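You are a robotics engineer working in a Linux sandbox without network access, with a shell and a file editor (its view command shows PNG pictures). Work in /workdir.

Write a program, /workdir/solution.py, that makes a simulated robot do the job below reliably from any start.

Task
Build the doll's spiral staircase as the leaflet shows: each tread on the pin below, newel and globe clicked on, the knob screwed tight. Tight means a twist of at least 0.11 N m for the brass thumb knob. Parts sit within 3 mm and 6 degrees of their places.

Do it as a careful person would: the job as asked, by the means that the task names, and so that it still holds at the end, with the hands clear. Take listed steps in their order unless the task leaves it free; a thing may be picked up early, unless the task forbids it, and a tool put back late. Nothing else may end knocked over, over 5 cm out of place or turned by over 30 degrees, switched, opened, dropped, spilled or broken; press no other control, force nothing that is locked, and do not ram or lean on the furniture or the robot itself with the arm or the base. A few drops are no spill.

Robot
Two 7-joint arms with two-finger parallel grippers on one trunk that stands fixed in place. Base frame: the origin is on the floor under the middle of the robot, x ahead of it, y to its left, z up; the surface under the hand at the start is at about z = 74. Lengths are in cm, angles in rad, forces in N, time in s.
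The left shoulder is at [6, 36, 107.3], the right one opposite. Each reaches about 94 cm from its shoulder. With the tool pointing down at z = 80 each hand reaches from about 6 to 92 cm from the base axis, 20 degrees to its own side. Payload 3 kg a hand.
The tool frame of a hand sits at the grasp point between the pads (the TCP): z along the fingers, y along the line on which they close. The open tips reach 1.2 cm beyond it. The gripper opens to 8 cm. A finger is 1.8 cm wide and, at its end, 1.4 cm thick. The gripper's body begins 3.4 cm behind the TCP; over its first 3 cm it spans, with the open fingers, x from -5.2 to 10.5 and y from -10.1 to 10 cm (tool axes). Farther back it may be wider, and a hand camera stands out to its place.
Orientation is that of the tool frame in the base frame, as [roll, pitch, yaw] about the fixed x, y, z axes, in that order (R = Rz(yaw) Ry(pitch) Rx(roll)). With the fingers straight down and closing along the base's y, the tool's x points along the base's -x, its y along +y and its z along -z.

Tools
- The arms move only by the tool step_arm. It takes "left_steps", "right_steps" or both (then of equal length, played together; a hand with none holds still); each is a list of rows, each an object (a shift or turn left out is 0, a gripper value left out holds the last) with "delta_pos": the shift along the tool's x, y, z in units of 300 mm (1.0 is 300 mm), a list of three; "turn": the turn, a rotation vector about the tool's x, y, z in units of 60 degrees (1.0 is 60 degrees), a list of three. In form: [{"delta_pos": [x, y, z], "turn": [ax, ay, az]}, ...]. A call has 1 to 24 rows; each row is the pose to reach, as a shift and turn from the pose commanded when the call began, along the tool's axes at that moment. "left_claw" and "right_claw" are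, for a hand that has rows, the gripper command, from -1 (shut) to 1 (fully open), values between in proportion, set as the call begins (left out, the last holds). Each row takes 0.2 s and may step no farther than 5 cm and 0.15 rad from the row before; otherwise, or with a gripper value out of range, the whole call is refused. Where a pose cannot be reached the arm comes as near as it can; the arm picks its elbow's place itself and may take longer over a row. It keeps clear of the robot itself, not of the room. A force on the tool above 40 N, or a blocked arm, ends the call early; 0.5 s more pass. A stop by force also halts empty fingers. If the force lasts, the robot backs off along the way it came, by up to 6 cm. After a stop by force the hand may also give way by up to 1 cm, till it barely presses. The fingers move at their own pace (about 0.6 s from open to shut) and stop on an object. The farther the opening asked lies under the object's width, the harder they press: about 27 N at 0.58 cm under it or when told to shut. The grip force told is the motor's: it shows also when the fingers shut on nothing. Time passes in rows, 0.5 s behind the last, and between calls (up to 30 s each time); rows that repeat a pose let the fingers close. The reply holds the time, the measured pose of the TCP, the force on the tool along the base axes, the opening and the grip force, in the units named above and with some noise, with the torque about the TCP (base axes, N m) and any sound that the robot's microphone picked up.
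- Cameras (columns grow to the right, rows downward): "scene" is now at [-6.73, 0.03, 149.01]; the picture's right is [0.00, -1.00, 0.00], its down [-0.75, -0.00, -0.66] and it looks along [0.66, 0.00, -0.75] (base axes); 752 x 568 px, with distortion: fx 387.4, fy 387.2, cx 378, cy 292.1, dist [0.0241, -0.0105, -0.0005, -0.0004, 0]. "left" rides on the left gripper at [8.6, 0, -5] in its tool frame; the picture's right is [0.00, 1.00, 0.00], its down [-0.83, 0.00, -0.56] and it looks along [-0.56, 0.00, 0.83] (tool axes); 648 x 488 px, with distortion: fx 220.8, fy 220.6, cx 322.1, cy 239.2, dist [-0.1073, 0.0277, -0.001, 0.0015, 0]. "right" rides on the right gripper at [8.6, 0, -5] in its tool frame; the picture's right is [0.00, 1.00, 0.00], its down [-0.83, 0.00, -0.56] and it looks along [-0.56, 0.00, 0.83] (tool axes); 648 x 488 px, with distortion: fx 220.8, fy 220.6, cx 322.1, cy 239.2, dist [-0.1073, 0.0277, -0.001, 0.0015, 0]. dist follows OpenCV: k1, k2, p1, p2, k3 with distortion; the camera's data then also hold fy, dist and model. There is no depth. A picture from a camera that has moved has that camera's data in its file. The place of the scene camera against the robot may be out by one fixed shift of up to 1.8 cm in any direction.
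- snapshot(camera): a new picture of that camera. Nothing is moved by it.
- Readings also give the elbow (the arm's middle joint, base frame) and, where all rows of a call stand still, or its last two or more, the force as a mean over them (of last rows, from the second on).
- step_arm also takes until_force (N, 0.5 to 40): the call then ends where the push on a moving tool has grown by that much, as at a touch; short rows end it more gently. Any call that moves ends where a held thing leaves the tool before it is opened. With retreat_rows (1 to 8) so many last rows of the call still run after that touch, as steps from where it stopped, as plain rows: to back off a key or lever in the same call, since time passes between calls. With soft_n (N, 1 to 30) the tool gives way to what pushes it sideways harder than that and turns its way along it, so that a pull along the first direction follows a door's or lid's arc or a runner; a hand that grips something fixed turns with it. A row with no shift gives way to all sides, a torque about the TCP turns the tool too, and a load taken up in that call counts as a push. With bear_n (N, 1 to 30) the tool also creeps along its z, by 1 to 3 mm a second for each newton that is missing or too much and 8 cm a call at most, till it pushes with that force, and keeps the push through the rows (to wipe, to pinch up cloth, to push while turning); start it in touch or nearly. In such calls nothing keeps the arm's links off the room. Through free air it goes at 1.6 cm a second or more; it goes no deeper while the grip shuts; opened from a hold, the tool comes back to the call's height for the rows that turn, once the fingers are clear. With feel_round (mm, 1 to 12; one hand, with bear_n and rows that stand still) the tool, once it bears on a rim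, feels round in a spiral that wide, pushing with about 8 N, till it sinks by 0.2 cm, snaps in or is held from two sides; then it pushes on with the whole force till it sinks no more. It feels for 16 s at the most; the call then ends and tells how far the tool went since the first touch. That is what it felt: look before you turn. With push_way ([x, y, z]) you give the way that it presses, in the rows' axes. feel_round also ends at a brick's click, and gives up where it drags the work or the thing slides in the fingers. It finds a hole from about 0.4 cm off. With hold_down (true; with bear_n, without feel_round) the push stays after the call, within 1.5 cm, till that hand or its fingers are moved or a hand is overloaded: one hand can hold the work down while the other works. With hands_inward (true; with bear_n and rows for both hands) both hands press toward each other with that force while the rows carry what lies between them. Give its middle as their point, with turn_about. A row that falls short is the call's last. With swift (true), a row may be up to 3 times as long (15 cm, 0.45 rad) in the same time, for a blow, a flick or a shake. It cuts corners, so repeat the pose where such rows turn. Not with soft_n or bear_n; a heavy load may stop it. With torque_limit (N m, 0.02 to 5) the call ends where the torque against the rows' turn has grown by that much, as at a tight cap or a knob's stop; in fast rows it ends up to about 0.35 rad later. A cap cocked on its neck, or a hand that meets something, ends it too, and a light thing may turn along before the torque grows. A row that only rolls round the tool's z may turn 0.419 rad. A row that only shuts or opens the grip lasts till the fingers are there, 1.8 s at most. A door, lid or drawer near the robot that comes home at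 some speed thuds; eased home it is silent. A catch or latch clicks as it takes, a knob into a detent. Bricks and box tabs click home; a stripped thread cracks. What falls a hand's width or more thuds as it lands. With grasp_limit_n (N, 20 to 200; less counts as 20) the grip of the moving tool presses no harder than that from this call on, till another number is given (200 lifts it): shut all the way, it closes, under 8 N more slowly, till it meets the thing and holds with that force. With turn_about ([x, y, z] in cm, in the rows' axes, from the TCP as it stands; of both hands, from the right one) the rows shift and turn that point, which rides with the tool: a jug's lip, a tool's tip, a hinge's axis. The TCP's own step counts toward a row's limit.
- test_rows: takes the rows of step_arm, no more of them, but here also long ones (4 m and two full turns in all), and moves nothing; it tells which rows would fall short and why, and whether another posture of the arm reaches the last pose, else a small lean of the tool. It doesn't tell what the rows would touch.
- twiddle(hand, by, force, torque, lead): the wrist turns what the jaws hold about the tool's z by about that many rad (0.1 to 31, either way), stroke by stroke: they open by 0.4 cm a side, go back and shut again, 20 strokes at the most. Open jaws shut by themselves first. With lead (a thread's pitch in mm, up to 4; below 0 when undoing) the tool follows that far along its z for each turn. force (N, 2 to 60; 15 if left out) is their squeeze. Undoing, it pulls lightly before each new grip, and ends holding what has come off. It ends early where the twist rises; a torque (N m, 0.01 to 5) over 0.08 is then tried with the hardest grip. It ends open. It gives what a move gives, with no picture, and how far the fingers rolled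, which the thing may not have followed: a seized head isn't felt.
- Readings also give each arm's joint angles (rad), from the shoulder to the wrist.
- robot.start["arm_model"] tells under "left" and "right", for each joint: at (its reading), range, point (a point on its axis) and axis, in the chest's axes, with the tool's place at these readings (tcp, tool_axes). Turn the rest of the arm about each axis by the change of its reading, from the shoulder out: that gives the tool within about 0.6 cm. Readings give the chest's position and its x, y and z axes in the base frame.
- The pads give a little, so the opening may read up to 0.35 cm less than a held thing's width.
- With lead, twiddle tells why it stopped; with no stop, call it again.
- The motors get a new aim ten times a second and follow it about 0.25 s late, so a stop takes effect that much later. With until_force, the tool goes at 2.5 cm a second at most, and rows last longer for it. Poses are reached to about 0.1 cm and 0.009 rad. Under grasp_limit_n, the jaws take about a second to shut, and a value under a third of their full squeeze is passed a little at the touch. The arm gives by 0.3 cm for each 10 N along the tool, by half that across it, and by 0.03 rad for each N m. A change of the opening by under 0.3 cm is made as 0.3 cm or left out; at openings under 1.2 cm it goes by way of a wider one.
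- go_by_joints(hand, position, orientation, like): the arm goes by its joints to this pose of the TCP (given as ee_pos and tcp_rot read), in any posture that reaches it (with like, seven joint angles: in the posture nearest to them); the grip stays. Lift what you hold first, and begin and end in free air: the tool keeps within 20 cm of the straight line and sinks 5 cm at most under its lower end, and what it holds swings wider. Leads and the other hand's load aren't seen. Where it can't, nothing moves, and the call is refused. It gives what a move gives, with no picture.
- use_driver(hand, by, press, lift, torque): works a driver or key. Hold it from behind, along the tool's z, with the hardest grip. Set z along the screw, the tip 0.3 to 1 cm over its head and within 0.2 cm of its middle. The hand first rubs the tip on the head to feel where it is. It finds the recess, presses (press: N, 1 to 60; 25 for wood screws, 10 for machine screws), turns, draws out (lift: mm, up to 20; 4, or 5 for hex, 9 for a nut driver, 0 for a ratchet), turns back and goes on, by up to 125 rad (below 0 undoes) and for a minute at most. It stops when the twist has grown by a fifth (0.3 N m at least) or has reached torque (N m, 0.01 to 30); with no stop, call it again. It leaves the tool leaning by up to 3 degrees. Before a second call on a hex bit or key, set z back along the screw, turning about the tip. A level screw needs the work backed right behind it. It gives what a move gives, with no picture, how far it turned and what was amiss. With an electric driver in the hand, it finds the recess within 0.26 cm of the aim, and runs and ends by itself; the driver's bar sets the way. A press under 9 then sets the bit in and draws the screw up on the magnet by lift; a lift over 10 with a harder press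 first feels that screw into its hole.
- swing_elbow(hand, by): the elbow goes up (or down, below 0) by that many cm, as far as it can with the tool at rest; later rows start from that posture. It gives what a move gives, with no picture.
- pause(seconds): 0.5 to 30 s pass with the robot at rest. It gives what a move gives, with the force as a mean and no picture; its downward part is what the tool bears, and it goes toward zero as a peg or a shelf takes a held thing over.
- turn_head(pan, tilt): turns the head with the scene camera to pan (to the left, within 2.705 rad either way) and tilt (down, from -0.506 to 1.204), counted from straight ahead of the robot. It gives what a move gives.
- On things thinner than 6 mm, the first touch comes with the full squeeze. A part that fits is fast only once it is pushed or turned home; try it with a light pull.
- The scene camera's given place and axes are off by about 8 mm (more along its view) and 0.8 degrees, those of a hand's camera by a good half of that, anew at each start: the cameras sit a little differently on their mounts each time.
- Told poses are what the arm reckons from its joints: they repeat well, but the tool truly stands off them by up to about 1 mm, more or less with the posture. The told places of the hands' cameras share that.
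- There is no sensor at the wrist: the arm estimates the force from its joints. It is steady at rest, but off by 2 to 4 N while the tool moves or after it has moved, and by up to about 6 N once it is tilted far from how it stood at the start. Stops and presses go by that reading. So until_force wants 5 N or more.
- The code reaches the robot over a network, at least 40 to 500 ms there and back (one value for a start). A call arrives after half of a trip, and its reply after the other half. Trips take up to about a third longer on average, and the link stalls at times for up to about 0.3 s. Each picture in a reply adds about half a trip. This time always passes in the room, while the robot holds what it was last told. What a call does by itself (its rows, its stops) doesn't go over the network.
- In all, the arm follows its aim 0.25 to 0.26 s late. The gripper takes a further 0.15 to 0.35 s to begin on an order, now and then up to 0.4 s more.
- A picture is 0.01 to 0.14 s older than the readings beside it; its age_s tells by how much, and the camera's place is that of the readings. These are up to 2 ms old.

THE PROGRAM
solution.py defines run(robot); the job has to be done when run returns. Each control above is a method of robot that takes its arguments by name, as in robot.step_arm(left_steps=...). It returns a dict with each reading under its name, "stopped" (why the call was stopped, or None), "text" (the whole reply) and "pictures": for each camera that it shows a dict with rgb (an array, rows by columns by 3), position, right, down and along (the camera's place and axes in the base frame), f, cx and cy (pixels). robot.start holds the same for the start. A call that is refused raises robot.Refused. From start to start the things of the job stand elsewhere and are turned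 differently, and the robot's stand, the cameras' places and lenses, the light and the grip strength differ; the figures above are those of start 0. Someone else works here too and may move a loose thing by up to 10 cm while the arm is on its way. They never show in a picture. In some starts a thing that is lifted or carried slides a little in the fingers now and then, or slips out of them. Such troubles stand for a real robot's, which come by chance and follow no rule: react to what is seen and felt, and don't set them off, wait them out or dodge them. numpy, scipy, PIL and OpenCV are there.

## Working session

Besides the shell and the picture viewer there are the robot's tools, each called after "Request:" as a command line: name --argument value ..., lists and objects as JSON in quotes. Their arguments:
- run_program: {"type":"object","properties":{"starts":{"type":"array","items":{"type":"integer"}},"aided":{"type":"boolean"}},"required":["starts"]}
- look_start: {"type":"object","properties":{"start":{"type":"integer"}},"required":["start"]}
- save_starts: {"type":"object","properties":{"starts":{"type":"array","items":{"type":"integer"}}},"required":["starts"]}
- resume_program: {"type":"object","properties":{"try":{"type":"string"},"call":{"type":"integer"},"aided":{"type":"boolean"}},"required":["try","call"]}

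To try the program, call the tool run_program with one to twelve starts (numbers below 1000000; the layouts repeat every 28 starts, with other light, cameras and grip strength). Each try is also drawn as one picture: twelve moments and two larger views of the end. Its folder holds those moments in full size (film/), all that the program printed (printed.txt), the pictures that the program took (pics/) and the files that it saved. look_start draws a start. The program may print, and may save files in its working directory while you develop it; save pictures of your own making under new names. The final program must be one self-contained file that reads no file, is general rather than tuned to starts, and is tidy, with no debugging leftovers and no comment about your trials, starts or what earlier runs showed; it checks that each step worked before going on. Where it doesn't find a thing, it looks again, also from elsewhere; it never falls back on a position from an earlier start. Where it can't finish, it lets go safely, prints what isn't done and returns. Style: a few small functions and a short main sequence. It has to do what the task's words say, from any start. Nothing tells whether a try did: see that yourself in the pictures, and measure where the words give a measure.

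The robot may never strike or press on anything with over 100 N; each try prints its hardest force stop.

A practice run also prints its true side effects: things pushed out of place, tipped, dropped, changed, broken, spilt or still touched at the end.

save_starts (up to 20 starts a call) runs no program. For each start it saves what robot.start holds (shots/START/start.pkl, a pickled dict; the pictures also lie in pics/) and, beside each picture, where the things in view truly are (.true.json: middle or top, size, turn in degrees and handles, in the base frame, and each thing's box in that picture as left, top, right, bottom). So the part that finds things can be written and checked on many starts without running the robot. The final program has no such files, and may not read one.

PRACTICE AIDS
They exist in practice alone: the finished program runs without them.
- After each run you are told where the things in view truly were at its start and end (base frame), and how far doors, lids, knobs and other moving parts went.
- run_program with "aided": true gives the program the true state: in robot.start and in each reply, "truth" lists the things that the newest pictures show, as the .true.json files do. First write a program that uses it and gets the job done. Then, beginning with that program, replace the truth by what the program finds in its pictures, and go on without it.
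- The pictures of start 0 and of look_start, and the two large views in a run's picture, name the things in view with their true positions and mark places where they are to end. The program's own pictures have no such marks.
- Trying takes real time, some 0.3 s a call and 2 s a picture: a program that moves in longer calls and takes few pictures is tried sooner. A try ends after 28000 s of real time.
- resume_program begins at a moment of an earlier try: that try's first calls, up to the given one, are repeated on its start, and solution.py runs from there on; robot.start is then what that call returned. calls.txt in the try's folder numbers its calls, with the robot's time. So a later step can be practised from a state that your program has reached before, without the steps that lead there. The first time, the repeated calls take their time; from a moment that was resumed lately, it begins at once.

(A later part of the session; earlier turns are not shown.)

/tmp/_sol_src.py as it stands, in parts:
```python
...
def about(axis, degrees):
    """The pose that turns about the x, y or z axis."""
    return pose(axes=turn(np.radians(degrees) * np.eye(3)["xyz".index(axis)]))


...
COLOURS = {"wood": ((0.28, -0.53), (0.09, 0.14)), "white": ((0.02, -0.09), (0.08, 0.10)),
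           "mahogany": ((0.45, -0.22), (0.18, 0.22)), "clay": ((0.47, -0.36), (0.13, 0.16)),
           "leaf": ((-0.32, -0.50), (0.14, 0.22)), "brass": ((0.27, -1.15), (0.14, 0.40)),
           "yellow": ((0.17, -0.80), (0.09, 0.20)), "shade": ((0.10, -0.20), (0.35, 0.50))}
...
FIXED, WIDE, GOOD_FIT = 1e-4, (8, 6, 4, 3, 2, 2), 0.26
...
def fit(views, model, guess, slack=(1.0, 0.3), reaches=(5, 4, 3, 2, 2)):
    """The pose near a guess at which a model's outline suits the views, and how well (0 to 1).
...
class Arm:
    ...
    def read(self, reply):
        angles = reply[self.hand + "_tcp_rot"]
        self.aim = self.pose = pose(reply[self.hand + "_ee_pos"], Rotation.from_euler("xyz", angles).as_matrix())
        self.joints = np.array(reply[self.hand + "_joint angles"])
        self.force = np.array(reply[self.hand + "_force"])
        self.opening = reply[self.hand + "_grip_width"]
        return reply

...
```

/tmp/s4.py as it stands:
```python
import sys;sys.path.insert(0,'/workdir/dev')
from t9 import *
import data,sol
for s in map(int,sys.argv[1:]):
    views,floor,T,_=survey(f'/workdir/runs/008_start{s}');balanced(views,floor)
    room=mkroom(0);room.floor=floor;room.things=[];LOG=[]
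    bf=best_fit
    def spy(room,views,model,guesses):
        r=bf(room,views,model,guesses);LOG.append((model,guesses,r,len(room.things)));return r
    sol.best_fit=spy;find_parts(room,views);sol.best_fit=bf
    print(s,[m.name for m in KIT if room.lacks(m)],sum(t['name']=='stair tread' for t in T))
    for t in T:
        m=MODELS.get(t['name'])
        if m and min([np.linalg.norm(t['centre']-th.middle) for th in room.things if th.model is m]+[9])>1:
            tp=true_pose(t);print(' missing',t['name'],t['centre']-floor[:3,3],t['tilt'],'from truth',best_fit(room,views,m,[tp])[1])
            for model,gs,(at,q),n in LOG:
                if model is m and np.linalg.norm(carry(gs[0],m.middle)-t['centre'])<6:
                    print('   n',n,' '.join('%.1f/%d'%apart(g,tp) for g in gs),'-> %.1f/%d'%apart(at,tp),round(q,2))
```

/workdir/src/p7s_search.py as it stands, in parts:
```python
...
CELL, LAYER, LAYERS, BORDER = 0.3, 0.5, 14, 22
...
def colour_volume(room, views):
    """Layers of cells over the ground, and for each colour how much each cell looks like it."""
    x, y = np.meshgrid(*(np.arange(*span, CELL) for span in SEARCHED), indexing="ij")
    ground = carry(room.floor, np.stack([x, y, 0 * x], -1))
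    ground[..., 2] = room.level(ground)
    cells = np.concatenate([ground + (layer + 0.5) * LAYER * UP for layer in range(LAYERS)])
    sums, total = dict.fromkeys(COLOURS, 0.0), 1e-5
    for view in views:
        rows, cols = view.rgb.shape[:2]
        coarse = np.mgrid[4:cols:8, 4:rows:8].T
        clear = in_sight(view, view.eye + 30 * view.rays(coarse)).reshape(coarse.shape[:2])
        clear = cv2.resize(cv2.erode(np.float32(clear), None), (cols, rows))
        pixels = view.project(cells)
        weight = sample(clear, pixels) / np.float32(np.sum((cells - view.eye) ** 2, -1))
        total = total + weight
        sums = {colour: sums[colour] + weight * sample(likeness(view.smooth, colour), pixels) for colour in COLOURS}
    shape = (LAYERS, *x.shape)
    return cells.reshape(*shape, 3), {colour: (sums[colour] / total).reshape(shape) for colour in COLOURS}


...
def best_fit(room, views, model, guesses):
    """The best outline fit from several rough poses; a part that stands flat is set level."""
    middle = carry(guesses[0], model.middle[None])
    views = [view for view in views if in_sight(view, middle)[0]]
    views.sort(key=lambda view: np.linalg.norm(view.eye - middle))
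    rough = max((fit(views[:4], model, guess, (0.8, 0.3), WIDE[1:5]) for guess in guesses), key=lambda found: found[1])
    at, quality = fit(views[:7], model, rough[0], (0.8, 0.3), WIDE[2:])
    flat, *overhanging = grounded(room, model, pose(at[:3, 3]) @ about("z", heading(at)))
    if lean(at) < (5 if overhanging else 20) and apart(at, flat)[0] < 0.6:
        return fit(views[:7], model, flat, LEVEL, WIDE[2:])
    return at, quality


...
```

```bash
cd /workdir; python - <<'E'
p='src/p7s_search.py';s=open(p).read()
s=s.replace("""    at, quality = fit(views[:7], model, rough[0], (0.8, 0.3), WIDE[2:])
""","""    # The balusters can also match one place too far round.
    turned = [rough[0] @ about("z", angle) for angle in ((0,) if model.round else (-7, 0, 7))]
    at, quality = max((fit(views[:7], model, guess, (0.8, 0.3), WIDE[2:]) for guess in turned), key=lambda found: found[1])
""")
s=s.replace("""    shape = (LAYERS, *x.shape)
    return cells.reshape(*shape, 3), {colour: (sums[colour] / total).reshape(shape) for colour in COLOURS}
""","""    volume = {colour: (sums[colour] / total).reshape(LAYERS, *x.shape) for colour in COLOURS}
    # Beside the mat a part may also stick out at the mat's height.
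    beside = ground[..., 2] < ground[..., 2].min() + 0.1
    for values in volume.values():
        values[:-2] = np.maximum(values[:-2], values[2:] * beside)
    return cells.reshape(LAYERS, *ground.shape), volume
""")
open(p,'w').write(s)
E
python /tmp/s4.py 3 5 10 21 & python /tmp/s2.py 3 5 10 14 17 21; wait
```

```text
3 [] 11
5 [] 11
10 [] 11
21 [] 11
3 time 24 lacks []
    new q0.75 d0.1 l0/0 | top q0.62 d0.1 l0/0 | tre q0.60 d0.1 l0/0 h-0 | tre q0.60 d0.1 l0/0 h-0 | tre q0.57 d0.1 l0/0 h-0 | col q0.60 d0.1 l0/0 | tre q0.60 d0.0 l0/0 h0 | tre q0.58 d0.1 l0/0 h-0 | tre q0.55 d0.1 l0/0 h-0 | kno q0.48 d0.1 l0/0 | tre q0.52 d0.1 l0/0 h1 | tre q0.48 d0.2 l0/0 h-1 | tre q0.48 d0.1 l0/0 h0 | tre q0.45 d0.2 l0/0 h-1 | globe q0.38 l0 [43.685  6.852 74.774] | tre q0.40 d0.2 l0/0 h1 | lan q0.35 d0.0 l0/0 h1
5 time 20 lacks []
    new q0.59 d0.1 l0/0 | kno q0.50 d0.1 l0/0 | tre q0.46 d0.1 l0/0 h-0 | tre q0.46 d0.1 l0/0 h-0 | top q0.52 d0.1 l90/90 | tre q0.45 d0.2 l0/0 h-0 | tre q0.47 d0.1 l0/0 h1 | tre q0.47 d0.2 l0/0 h0 | col q0.49 d0.1 l0/0 | tre q0.42 d0.1 l0/0 h0 | tre q0.43 d0.2 l0/0 h0 | tre q0.39 d0.1 l16/17 h-1 | tre q0.41 d0.2 l0/0 h-0 | lan q0.28 d0.2 l0/0 h3 | tre q0.36 d0.2 l18/18 h1 | globe q0.35 l0 [ 58.144 -17.372  74.786] | tre q0.33 d0.3 l0/0 h1
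10 time 23 lacks []
    new q0.65 d0.1 l0/0 | kno q0.56 d0.3 l42/34 | tre q0.52 d0.1 l0/0 h0 | tre q0.51 d0.1 l0/0 h0 | col q0.55 d0.2 l87/90 | tre q0.48 d0.1 l0/0 h0 | tre q0.48 d0.1 l0/0 h-0 | tre q0.43 d0.2 l0/0 h-0 | tre q0.48 d0.1 l0/0 h-0 | tre q0.43 d0.0 l0/0 h-0 | top q0.47 d0.1 l0/0 | tre q0.41 d0.3 l0/0 h3 | tre q0.42 d0.1 l0/0 h-0 | tre q0.45 d0.1 l0/0 h0 | tre q0.41 d0.2 l19/19 h-1 | globe q0.35 l0 [47.998  9.562 74.794] | lan q0.30 d0.1 l0/0 h-0
14 time 25 lacks []
    new q0.62 d0.1 l0/0 | tre q0.51 d0.1 l0/0 h0 | tre q0.46 d0.0 l0/0 h0 | tre q0.46 d0.1 l0/0 h-0 | kno q0.42 d0.2 l47/40 | tre q0.47 d0.1 l0/0 h0 | tre q0.45 d0.1 l0/0 h0 | tre q0.42 d0.1 l0/0 h0 | top q0.46 d0.2 l0/0 | tre q0.38 d0.1 l0/0 h1 | col q0.45 d0.2 l178/0 | tre q0.40 d0.1 l0/0 h-0 | globe q0.47 l0 [ 69.    -39.387  74.779] | tre q0.34 d0.2 l19/17 h-0 | tre q0.37 d0.2 l0/0 h-1 | tre q0.35 d0.2 l17/14 h1 | lan q0.34 d0.1 l0/0 h-1
17 time 25 lacks []
    new q0.64 d0.1 l0/0 | tre q0.55 d0.1 l0/0 h-0 | tre q0.52 d0.1 l0/0 h-0 | tre q0.51 d0.0 l0/0 h-0 | tre q0.49 d0.1 l0/0 h-1 | tre q0.51 d0.1 l0/0 h1 | col q0.56 d0.2 l94/90 | top q0.53 d0.2 l0/0 | tre q0.48 d0.2 l0/0 h1 | tre q0.47 d0.1 l0/0 h0 | tre q0.45 d0.1 l0/0 h0 | tre q0.43 d0.1 l0/0 h1 | kno q0.43 d0.0 l0/0 | tre q0.40 d0.2 l0/0 h0 | tre q0.35 d0.1 l0/0 h0 | globe q0.36 l0 [62.08  -9.815 74.794] | lan q0.38 d0.2 l10/9 h1
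21 time 21 lacks []
    new q0.51 d0.0 l0/0 | tre q0.44 d0.1 l0/0 h-0 | tre q0.47 d0.2 l0/0 h0 | tre q0.42 d0.1 l0/0 h-0 | col q0.46 d0.0 l0/0 | lan q0.41 d0.1 l0/0 h-1 | tre q0.41 d0.1 l0/0 h-0 | kno q0.38 d0.2 l51/34 | top q0.43 d0.1 l0/0 | tre q0.40 d0.0 l17/18 h-1 | tre q0.37 d0.1 l0/0 h-0 | tre q0.36 d0.2 l0/0 h0 | tre q0.34 d0.1 l0/0 h1 | tre q0.30 d0.1 l0/0 h-0 | tre q0.30 d0.2 l0/0 h0 | globe q0.41 l0 [ 64.934 -41.425  74.764] | tre q0.31 d0.1 l23/24 h-0
```

```bash
cd /workdir; cut -c1-220 runs/014_start0/printed.txt | grep -v "^left_\|^right_\|^chest\|^head" | head -70; ls runs/014_start0; tail -5 runs/014_start0/calls.txt | cut -c1-200
```

```text
PLAN topiary left 15 1.0745774533921737 -127.00000051139094 14.987444690529633
[1] c45 refit topiary at [ 59.34 -24.09  74.91] [  0.  -0. -22.] d [-0.071 -0.063  0.007] [-0.  0. -0.] q 0.47 
[2] c47 refit topiary at [ 59.31 -24.11  74.98] [ -0.   0. -22.] d [-0.031 -0.025  0.068] [-0.  0. -0.] q 0.46 
grip 2.24
[3] c55 measure_hold topiary at [-0.7   0.25  3.41] [ -2.5 163.8  -0.4] d [ 0.051  0.209 -0.078] [ 0.6 -1.1 -0.4] q 0.36 
[4] c55 run ring at [72.56  9.62 76.3 ] [-0.  0. -0.] d [-0.004 -0.11   0.011] [-0.  0.  0.] q 0.71 
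hover [-0.042  0.013  0.867] [ 2.8  1.1 -1.5]
   STOP 57 step_arm stopped in row 8 (left hand): the force on the tool changed by as much as was asked; the c
touch [0.018 0.053 0.187] [ 3.7  1.2 -0.3]
[5] c58 measure_hold topiary at [-0.62  0.22  3.42] [ -6.7 164.5  -0.9] d [ 0.082 -0.03   0.01 ] [ 0.5  0.8 -0.3] q 0.39 
seen [0.089 0.103 0.2  ]
[6] c61 run topiary at [72.69  9.71 76.45] [ 0.5 -1.9 -0.6] d [ 0.126 -0.022  0.158] [ 0.5 -1.9 -0.6] q 0.51 
STATE call 61 time 117.7
PLAN newel left 0 2.7163757292422255 4.1835613333904786e-07 14.987444690529633
[7] c65 refit newel at [48.99  1.19 74.97] [  0.  -0. -90.] d [ 0.068 -0.182  0.028] [-0.  0.  0.] q 0.60 
[8] c67 refit newel at [49.02  1.19 74.94] [  0.   0. -90.] d [ 0.031  0.006 -0.023] [0. 0. 0.] q 0.59 
grip 1.13
[9] c72 measure_hold newel at [-0.04  0.2   4.1 ] [-44.  173.1  -2. ] d [-0.     0.191 -0.008] [ 0.1 -1.3 -2. ] q 0.51 
[10] c72 run pin at [57.88  4.4  76.3 ] [ 0. -0. -0.] d [ 0.042 -0.135  0.002] [ 0. -0.  0.] q 0.68 
hover [0.015 0.004 1.44 ] [ 2.4  0.6 -1.1]
   STOP 74 step_arm stopped in row 12 (left hand): the force on the tool changed by as much as was asked; the 
touch [0.054 0.008 0.19 ] [1.4 1.1 3.5]
[11] c75 measure_hold newel at [-0.05  0.2   4.09] [-55.  169.6  -2.6] d [-0.015 -0.003 -0.005] [ 0.2 -0.3 -0.6] q 0.41 
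seen [0.038 0.008 0.195]
bear 15 [0.064 0.001 0.165] [ 0.4  3.4 13.2]
time_s: 144.9
left joints allow a turn about the tool's z of: [1.92, -5.061]
[12] c77 measure_hold newel at [-0.06  0.2   4.09] [-51.  170.4  -2.5] d [-0.006 -0.     0.001] [ 0.1 -0.4  0.1] q 0.42 
seen [0.058 0.    0.164]
   SOUND 78 ['heard: snap']
bear 28 [0.224 0.007 0.015] [-2.8  6.5 26.6]
time_s: 147.2
left joints allow a turn about the tool's z of: [1.92, -5.061]
heard: snap
[13] c79 measure_hold newel at [-0.27  0.12  4.03] [-49.9 169.   -3.4] d [-0.207 -0.08  -0.063] [ 0.5 -1.6 -0.8] q 0.40 
seen [0.002 0.039 0.071]
[14] c82 run newel at [58.06  4.44 76.33] [ 0.2 -1.3  0.1] d [ 0.215 -0.1    0.04 ] [ 0.2 -1.3  0.1] q 0.52 
STATE call 82 time 151.3
PLAN globe left 15 1.356368117343916 44.9999999597406 44.98744469052964
[15] c85 refit globe at [44.33 27.69 74.89] [0. 0. 0.] d [ 0.169 -0.075 -0.015] [-0.  0.  0.] q 0.44 
[16] c87 refit globe at [44.31 27.67 74.87] [ 0.  0. -0.] d [-0.014 -0.017 -0.02 ] [ 0. -0. -0.] q 0.43 
grip 1.57
[17] c95 measure_hold globe at [-0.13  0.28  1.49] [  1.2 164.2   0.3] d [ 0.17   0.293 -0.228] [ 0.1 -0.7  0.2] q 0.30 
[18] c95 run newel at [57.91  4.46 76.31] [ 0.  0. -0.] d [ 0.073 -0.073  0.011] [0. 0. 0.] q 0.49 
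hover [0.045 0.028 1.198] [ 1.5 -0.9 -1.2]
   STOP 97 step_arm stopped in row 12 (left hand): the force on the tool changed by as much as was asked; the 
touch [ 0.065 -0.032  0.278] [ 2.8 -0.4  0. ]
[19] c98 measure_hold globe at [0.03 0.24 1.48] [  6.4 164.2   0.1] d [ 0.163 -0.039 -0.007] [-0.4  0.2 -0.3] q 0.29 
seen [0.146 0.104 0.33 ]
   SOUND 99 ['heard: snap']
bear 15 [0.217 0.051 0.153] [ 1.5  2.4 15.9]
time_s: 183.5
left joints allow a turn about the tool's z of: [2.618, -4.363]
heard: snap
[20] c100 measure_hold globe at [0.09 0.24 1.39] [  4.3 163.8   0. ] d [ 0.059  0.004 -0.093] [ 0.2 -0.5  0. ] q 0.40 
seen [0.241 0.071 0.259]
bear 28 [0.245 0.023 0.081] [ 0.5  5.  29. ]
time_s: 185.8
left joints allow a turn about the tool's z of: [2.618, -4.363]
[21] c102 measure_hold globe at [0.1  0.26 1.28] [ 10.3 163.7   0.6] d [ 0.012  0.017 -0.111] [-0.7  0.2  0.3] q 0.41 
seen [ 0.243 -0.003  0.191]
[22] c105 run globe at [57.97  4.49 82.7 ] [ 0.4 -0.3  0.1] d [ 0.132 -0.042  0.11 ] [ 0.4 -0.3  0.1] q 0.32 
STATE call 105 time 190.2
calls.txt
film
film.png
joints.txt
note001.pkl
note002.pkl
note003.pkl
note004.pkl
note005.pkl
note006.pkl
note007.pkl
note008.pkl
note009.pkl
note010.pkl
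note011.pkl
note012.pkl
note013.pkl
note014.pkl
note015.pkl
note016.pkl
note017.pkl
note018.pkl
note019.pkl
note020.pkl
note021.pkl
note022.pkl
pics
printed.txt
solution.py
101 185.8 s step_arm
102 185.8 s snapshot
103 188.2 s step_arm
104 190.2 s step_arm
105 190.2 s snapshot
```

```bash
cd /workdir; for r in 011 012 013; do echo == $r; cut -c1-200 runs/${r}_start0/printed.txt | head -48; done
```

```text
== 011
[ 51.93 -19.94 104.97]
x [0.0, 0.09, 0.09, 0.09, 0.09, 0.22, 0.22, 0.22, 0.22, 0.32, 0.32, 0.32]
x back [0.32, 0.32, 0.32, 0.2, 0.2, 0.2, 0.2, 0.12, 0.12, 0.12, 0.12, 0.01]
rx [0.48, 0.48, 0.48, 0.48, 0.48, 0.95, 0.95, 0.95, 0.95, 1.48, 1.48, 1.48]
rx back [1.48, 1.48, 1.48, 0.95, 0.95, 0.95, 0.95, 0.95, 0.48, 0.48, 0.48, 0.48]
rz [0.09, 0.28, 0.28, 0.8, 0.8, 0.8, 1.31, 1.31]
[ 0.05  -0.03  -1.92   0.174 -0.069  1.2  ]
[ 0.07  -0.02  -3.93   0.174 -0.069  1.314]
[-0.01  -0.04  -5.97   0.174 -0.069  1.2  ]
[ 0.     0.05  -7.96   0.174 -0.069  1.2  ]
[  0.01    0.01  -10.      0.174  -0.069   1.2  ]
[  0.03    0.    -11.94    0.174  -0.069   1.314]
[  0.01    0.    -13.99    0.174  -0.069   1.314]
[  0.02    0.03  -15.97    0.174  -0.069   1.2  ]
time_s: 143.5
left_ee_pos: [38.01, 46.83, 105.84]
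left_tcp_rot: [3.14, 0.0, -3.141]
left_force: [-0.5, 0.3, 0.0]
left_mean force: [-0.6, 0.39, 0.12]
left_wrist_torque: [-0.06, -0.15, -0.26]
left_grip_width: 7.99
left_grasp_force: 0.1
left_joint angles: [-0.131, -0.668, -0.185, 2.717, -0.131, 1.087, -0.215]
left_elbow: [-7.29, 35.8, 137.1]
right_ee_pos: [51.95, -19.91, 89.0]
right_tcp_rot: [-3.14, -0.873, 2.115]
right_force: [0.4, 0.2, 1.9]
right_mean force: [0.38, 0.49, 1.25]
right_wrist_torque: [-0.1, -0.07, 0.26]
right_grip_width: 7.99
right_grasp_force: 0.1
right_joint angles: [0.084, 0.349, 0.002, 2.166, 0.808, 1.244, 0.588]
right_elbow: [24.52, -34.39, 134.21]
right joints allow a turn about the tool's z of: [1.571, -4.363]
chest position: [0.01, -0.01, 107.28]
chest axes: [[1.0, 0.0, 0.0], [0.0, 1.0, 0.0], [0.0, 0.0, 1.0]]
head pan, tilt: [0.003, 0.855]
== 012
right 55 [ 46.667 -29.772  74.993]
[1] take tread at [ 46.611 -29.805  74.884] rv [ 0.327  0.851 23.255] q 0.52 
grip 0.39 held [-5.633  6.905  3.874] [-114.376   76.357  -59.589]
[2] side tread at [-5.085  7.175  3.923] rv [-110.137   81.765  -60.453] q 0.42 {'world': array([63.301,  4.295, 97.508]), 'lean': array([ 0.706, -2.742]), 'heading': np.float64(-175.99)}
[3] side tread at [-5.564  6.819  3.773] rv [-117.825   76.774  -59.231] q 0.18 {'world': array([63.122,  3.795, 97.196]), 'lean': array([ 2.776, -0.135]), 'heading': np.float64(177.9)}
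[4] both tread at [-5.081  7.18   3.898] rv [-110.175   81.632  -60.554] q 0.44 {'world': array([63.312,  4.279, 97.526]), 'lean': array([ 0.635, -2.763]), 'heading': np.float64(-176.09)}
[5] tip rod tip at [66.175  2.059 98.5  ] rv [-0.    -0.    -0.013] q 0.62 {'d': array([-0.184,  0.126, -0.044])}
(0, 0) from [0.001 0.048 0.521] to [ 0.062  0.026 -3.969] F [-1.787 -1.22   1.1  ] 
(0.1, 0) from [0.149 0.042 0.481] to [ 0.138  0.068 -3.979] F [ 0.649 -0.262  1.3  ] 
   STOP 73 step_arm stopped in row 8 (right hand): the force on the tool changed by as muc
(-0.1, 0) from [-0.183  0.047  0.521] to [-0.111  0.103 -0.23 ] F [-1.264 -0.46   1.5  ] STOPPED
[6] stuck tread at [-5.076  7.25   4.202] rv [-111.66    83.071  -59.192] q 0.22 {'world': array([66.298,  2.267, 98.1  ]), 'lean': array([1.966, 0.093]), 'heading': np.float64(179.73)}
[7] after tread at [-4.778  7.553  3.779] rv [-107.97    84.451  -63.373] q 0.43 {'world': array([66.654,  2.256, 99.249]), 'lean': array([-0.001, -3.084]), 'heading': np.float64(-178.8)}
(0, 0.1) from [-0.016  0.068  0.542] to [ 0.027  0.056 -4.019] F [-2.348 -2.611  1.3  ] 
(0, -0.1) from [ 0.022 -0.065  0.603] to [-0.042 -0.033 -3.936] F [-1.69 -0.18  0.7 ] 
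(0.2, 0) from [ 0.211 -0.116  0.491] to [ 0.108 -0.052 -3.974] F [-3.233 -0.528  0.4  ] 
   STOP 91 step_arm stopped in row 9 (right hand): the force on the tool changed by as muc
(-0.2, 0) from [-0.235 -0.019  0.529] to [-0.268 -0.107 -0.762] F [-0.617 -1.261  1.7  ] STOPPED
[8] stuck tread at [-4.835  7.448  3.673] rv [-107.342   83.556  -64.025] q 0.46 {'world': array([66.32 ,  2.113, 97.757]), 'lean': array([-0.628, -0.192]), 'heading': np.float64(-179.92)}
[9] after tread at [-4.808  7.456  3.655] rv [-107.408   83.504  -64.068] q 0.42 {'world': array([66.304,  2.063, 98.941]), 'lean': array([-0.636, -0.139]), 'heading': np.float64(179.98)}
   STOP 97 step_arm stopped in row 9 (right hand): the force on the tool changed by as muc
(0, 0.2) from [-0.056  0.174  0.51 ] to [ 0.02   0.204 -0.839] F [-0.374 -0.927  0.9  ] STOPPED
[10] stuck tread at [-4.716  7.584  3.646] rv [-107.085   84.306  -64.625] q 0.45 {'world': array([66.349,  1.941, 97.733]), 'lean': array([ 0.124, -1.29 ]), 'heading': np.float64(-179.77)}
[11] after tread at [-4.831  7.456  3.686] rv [-107.43    83.359  -63.917] q 0.44 {'world': array([66.248,  1.891, 98.98 ]), 'lean': array([-0.179, -0.264]), 'heading': np.float64(-179.97)}
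   STOP 103 step_arm stopped in row 9 (right hand): the force on the tool changed by as muc
(0, -0.2) from [-0.038 -0.141  0.604] to [-0.077 -0.158 -0.766] F [-0.114 -0.817  1.9  ] STOPPED
[12] stuck tread at [-4.834  7.501  3.639] rv [-107.155   83.312  -64.611] q 0.48 {'world': array([66.245,  2.208, 97.753]), 'lean': array([ 0.048, -0.728]), 'heading': np.float64(179.98)}
[13] after tread at [-4.837  7.474  3.626] rv [-107.292   83.239  -64.364] q 0.45 {'world': array([66.186,  2.231, 99.019]), 'lean': array([ 0.121, -0.525]), 'heading': np.float64(179.89)}
(0, 0) from [-0.028 -0.016  0.503] to [ 0.001  0.005 -3.99 ] F [-0.619 -1.799  1.3  ] 
[14] seat tread at [-4.865  7.507  3.614] rv [-107.306   83.164  -64.71 ] q 0.40 {'world': array([66.192,  2.034, 76.378]), 'lean': array([-0.336,  0.105]), 'heading': np.float64(179.83)}
right 55 [ 44.323 -41.052  74.062]
[15] take tread at [ 44.247 -41.06   74.17 ] rv [ 9.234 -5.8   63.993] q 0.42 
grip 0.35 held [-5.551 -6.884  3.836] [ 72.042 107.726  37.275]
[16] side tread at [-5.42  -7.107  3.875] rv [ 72.128 107.252  38.897] q 0.48 {'world': array([62.828,  2.142, 97.142]), 'lean': array([1.137, 0.085]), 'heading': np.float64(-149.14)}
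[17] side tread at [-5.478 -7.13   3.889] rv [ 72.494 107.807  38.958] q 0.45 {'world': array([62.824,  2.174, 97.086]), 'lean': array([ 1.01 , -0.548]), 'heading': np.float64(-149.0)}
[18] both tread at [-5.491 -7.149  3.912] rv [ 72.307 107.874  39.003] q 0.46 {'world': array([62.845,  2.182, 97.062]), 'lean': array([ 1.108, -0.557]), 'heading': np.float64(-149.13)}
[19] tip rod tip at [66.372  2.031 98.322] rv [ 0.     0.    -0.013] q 0.59 {'d': array([ 0.012,  0.097, -0.222])}
(0, 0) from [-0.019 -0.045  0.503] to [ 0.021  0.05  -3.977] F [-0.564  1.209  0.6  ] 
(0.1, 0) from [0.14  0.036 0.438] to [ 0.128  0.002 -3.992] F [-2.547  1.309  0.7  ] 
   STOP 153 step_arm stopped in row 7 (right hand): the force on the tool changed by as muc
(-0.1, 0) from [-0.14  -0.015  0.532] to [-0.058 -0.013 -0.046] F [1.583 1.872 3.5  ] STOPPED
[20] stuck tread at [-5.396 -7.437  3.791] rv [ 71.054 109.044  41.941] q 0.49 {'world': array([66.541,  2.34 , 98.42 ]), 'lean': array([ 2.557, -1.734]), 'heading': np.float64(-150.1)}
[21] after tread at [-5.553 -7.333  3.883] rv [ 71.447 108.592  41.186] q 0.48 {'world': array([66.51 ,  2.319, 98.815]), 'lean': array([ 2.031, -1.186]), 'heading': np.float64(-149.84)}
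   STOP 159 step_arm stopped in row 10 (right hand): the force on the tool changed by as mu
(0, 0.1) from [0.057 0.136 0.45 ] to [ 0.047  0.177 -1.074] F [-0.917  1.822  1.5  ] STOPPED
[22] stuck tread at [-5.464 -7.647  3.7  ] rv [ 71.136 109.347  44.262] q 0.49 {'world': array([66.603,  2.201, 97.407]), 'lean': array([ 2.08 , -1.175]), 'heading': np.float64(-149.08)}
[23] after tread at [-5.362 -7.436  3.681] rv [ 72.156 108.489  41.879] q 0.46 {'world': array([66.515,  2.091, 99.105]), 'lean': array([ 0.059, -0.151]), 'heading': np.float64(-149.18)}
(0, -0.1) from [-0.037 -0.079  0.522] to [ 0.012 -0.047 -3.989] F [-1.742  2.066 -0.2  ] 
== 013
Traceback (most recent call last):
  File "solution.py", line 999, in run
    arm,thing=plan.arm,plan.thing;print('PLAN',place.model.name,arm.hand,plan.grasp.tilt,plan.score,heading(plan.start),heading(plan.target))
              ^^^^^^^^
AttributeError: 'NoneType' object has no attribute 'arm'
```

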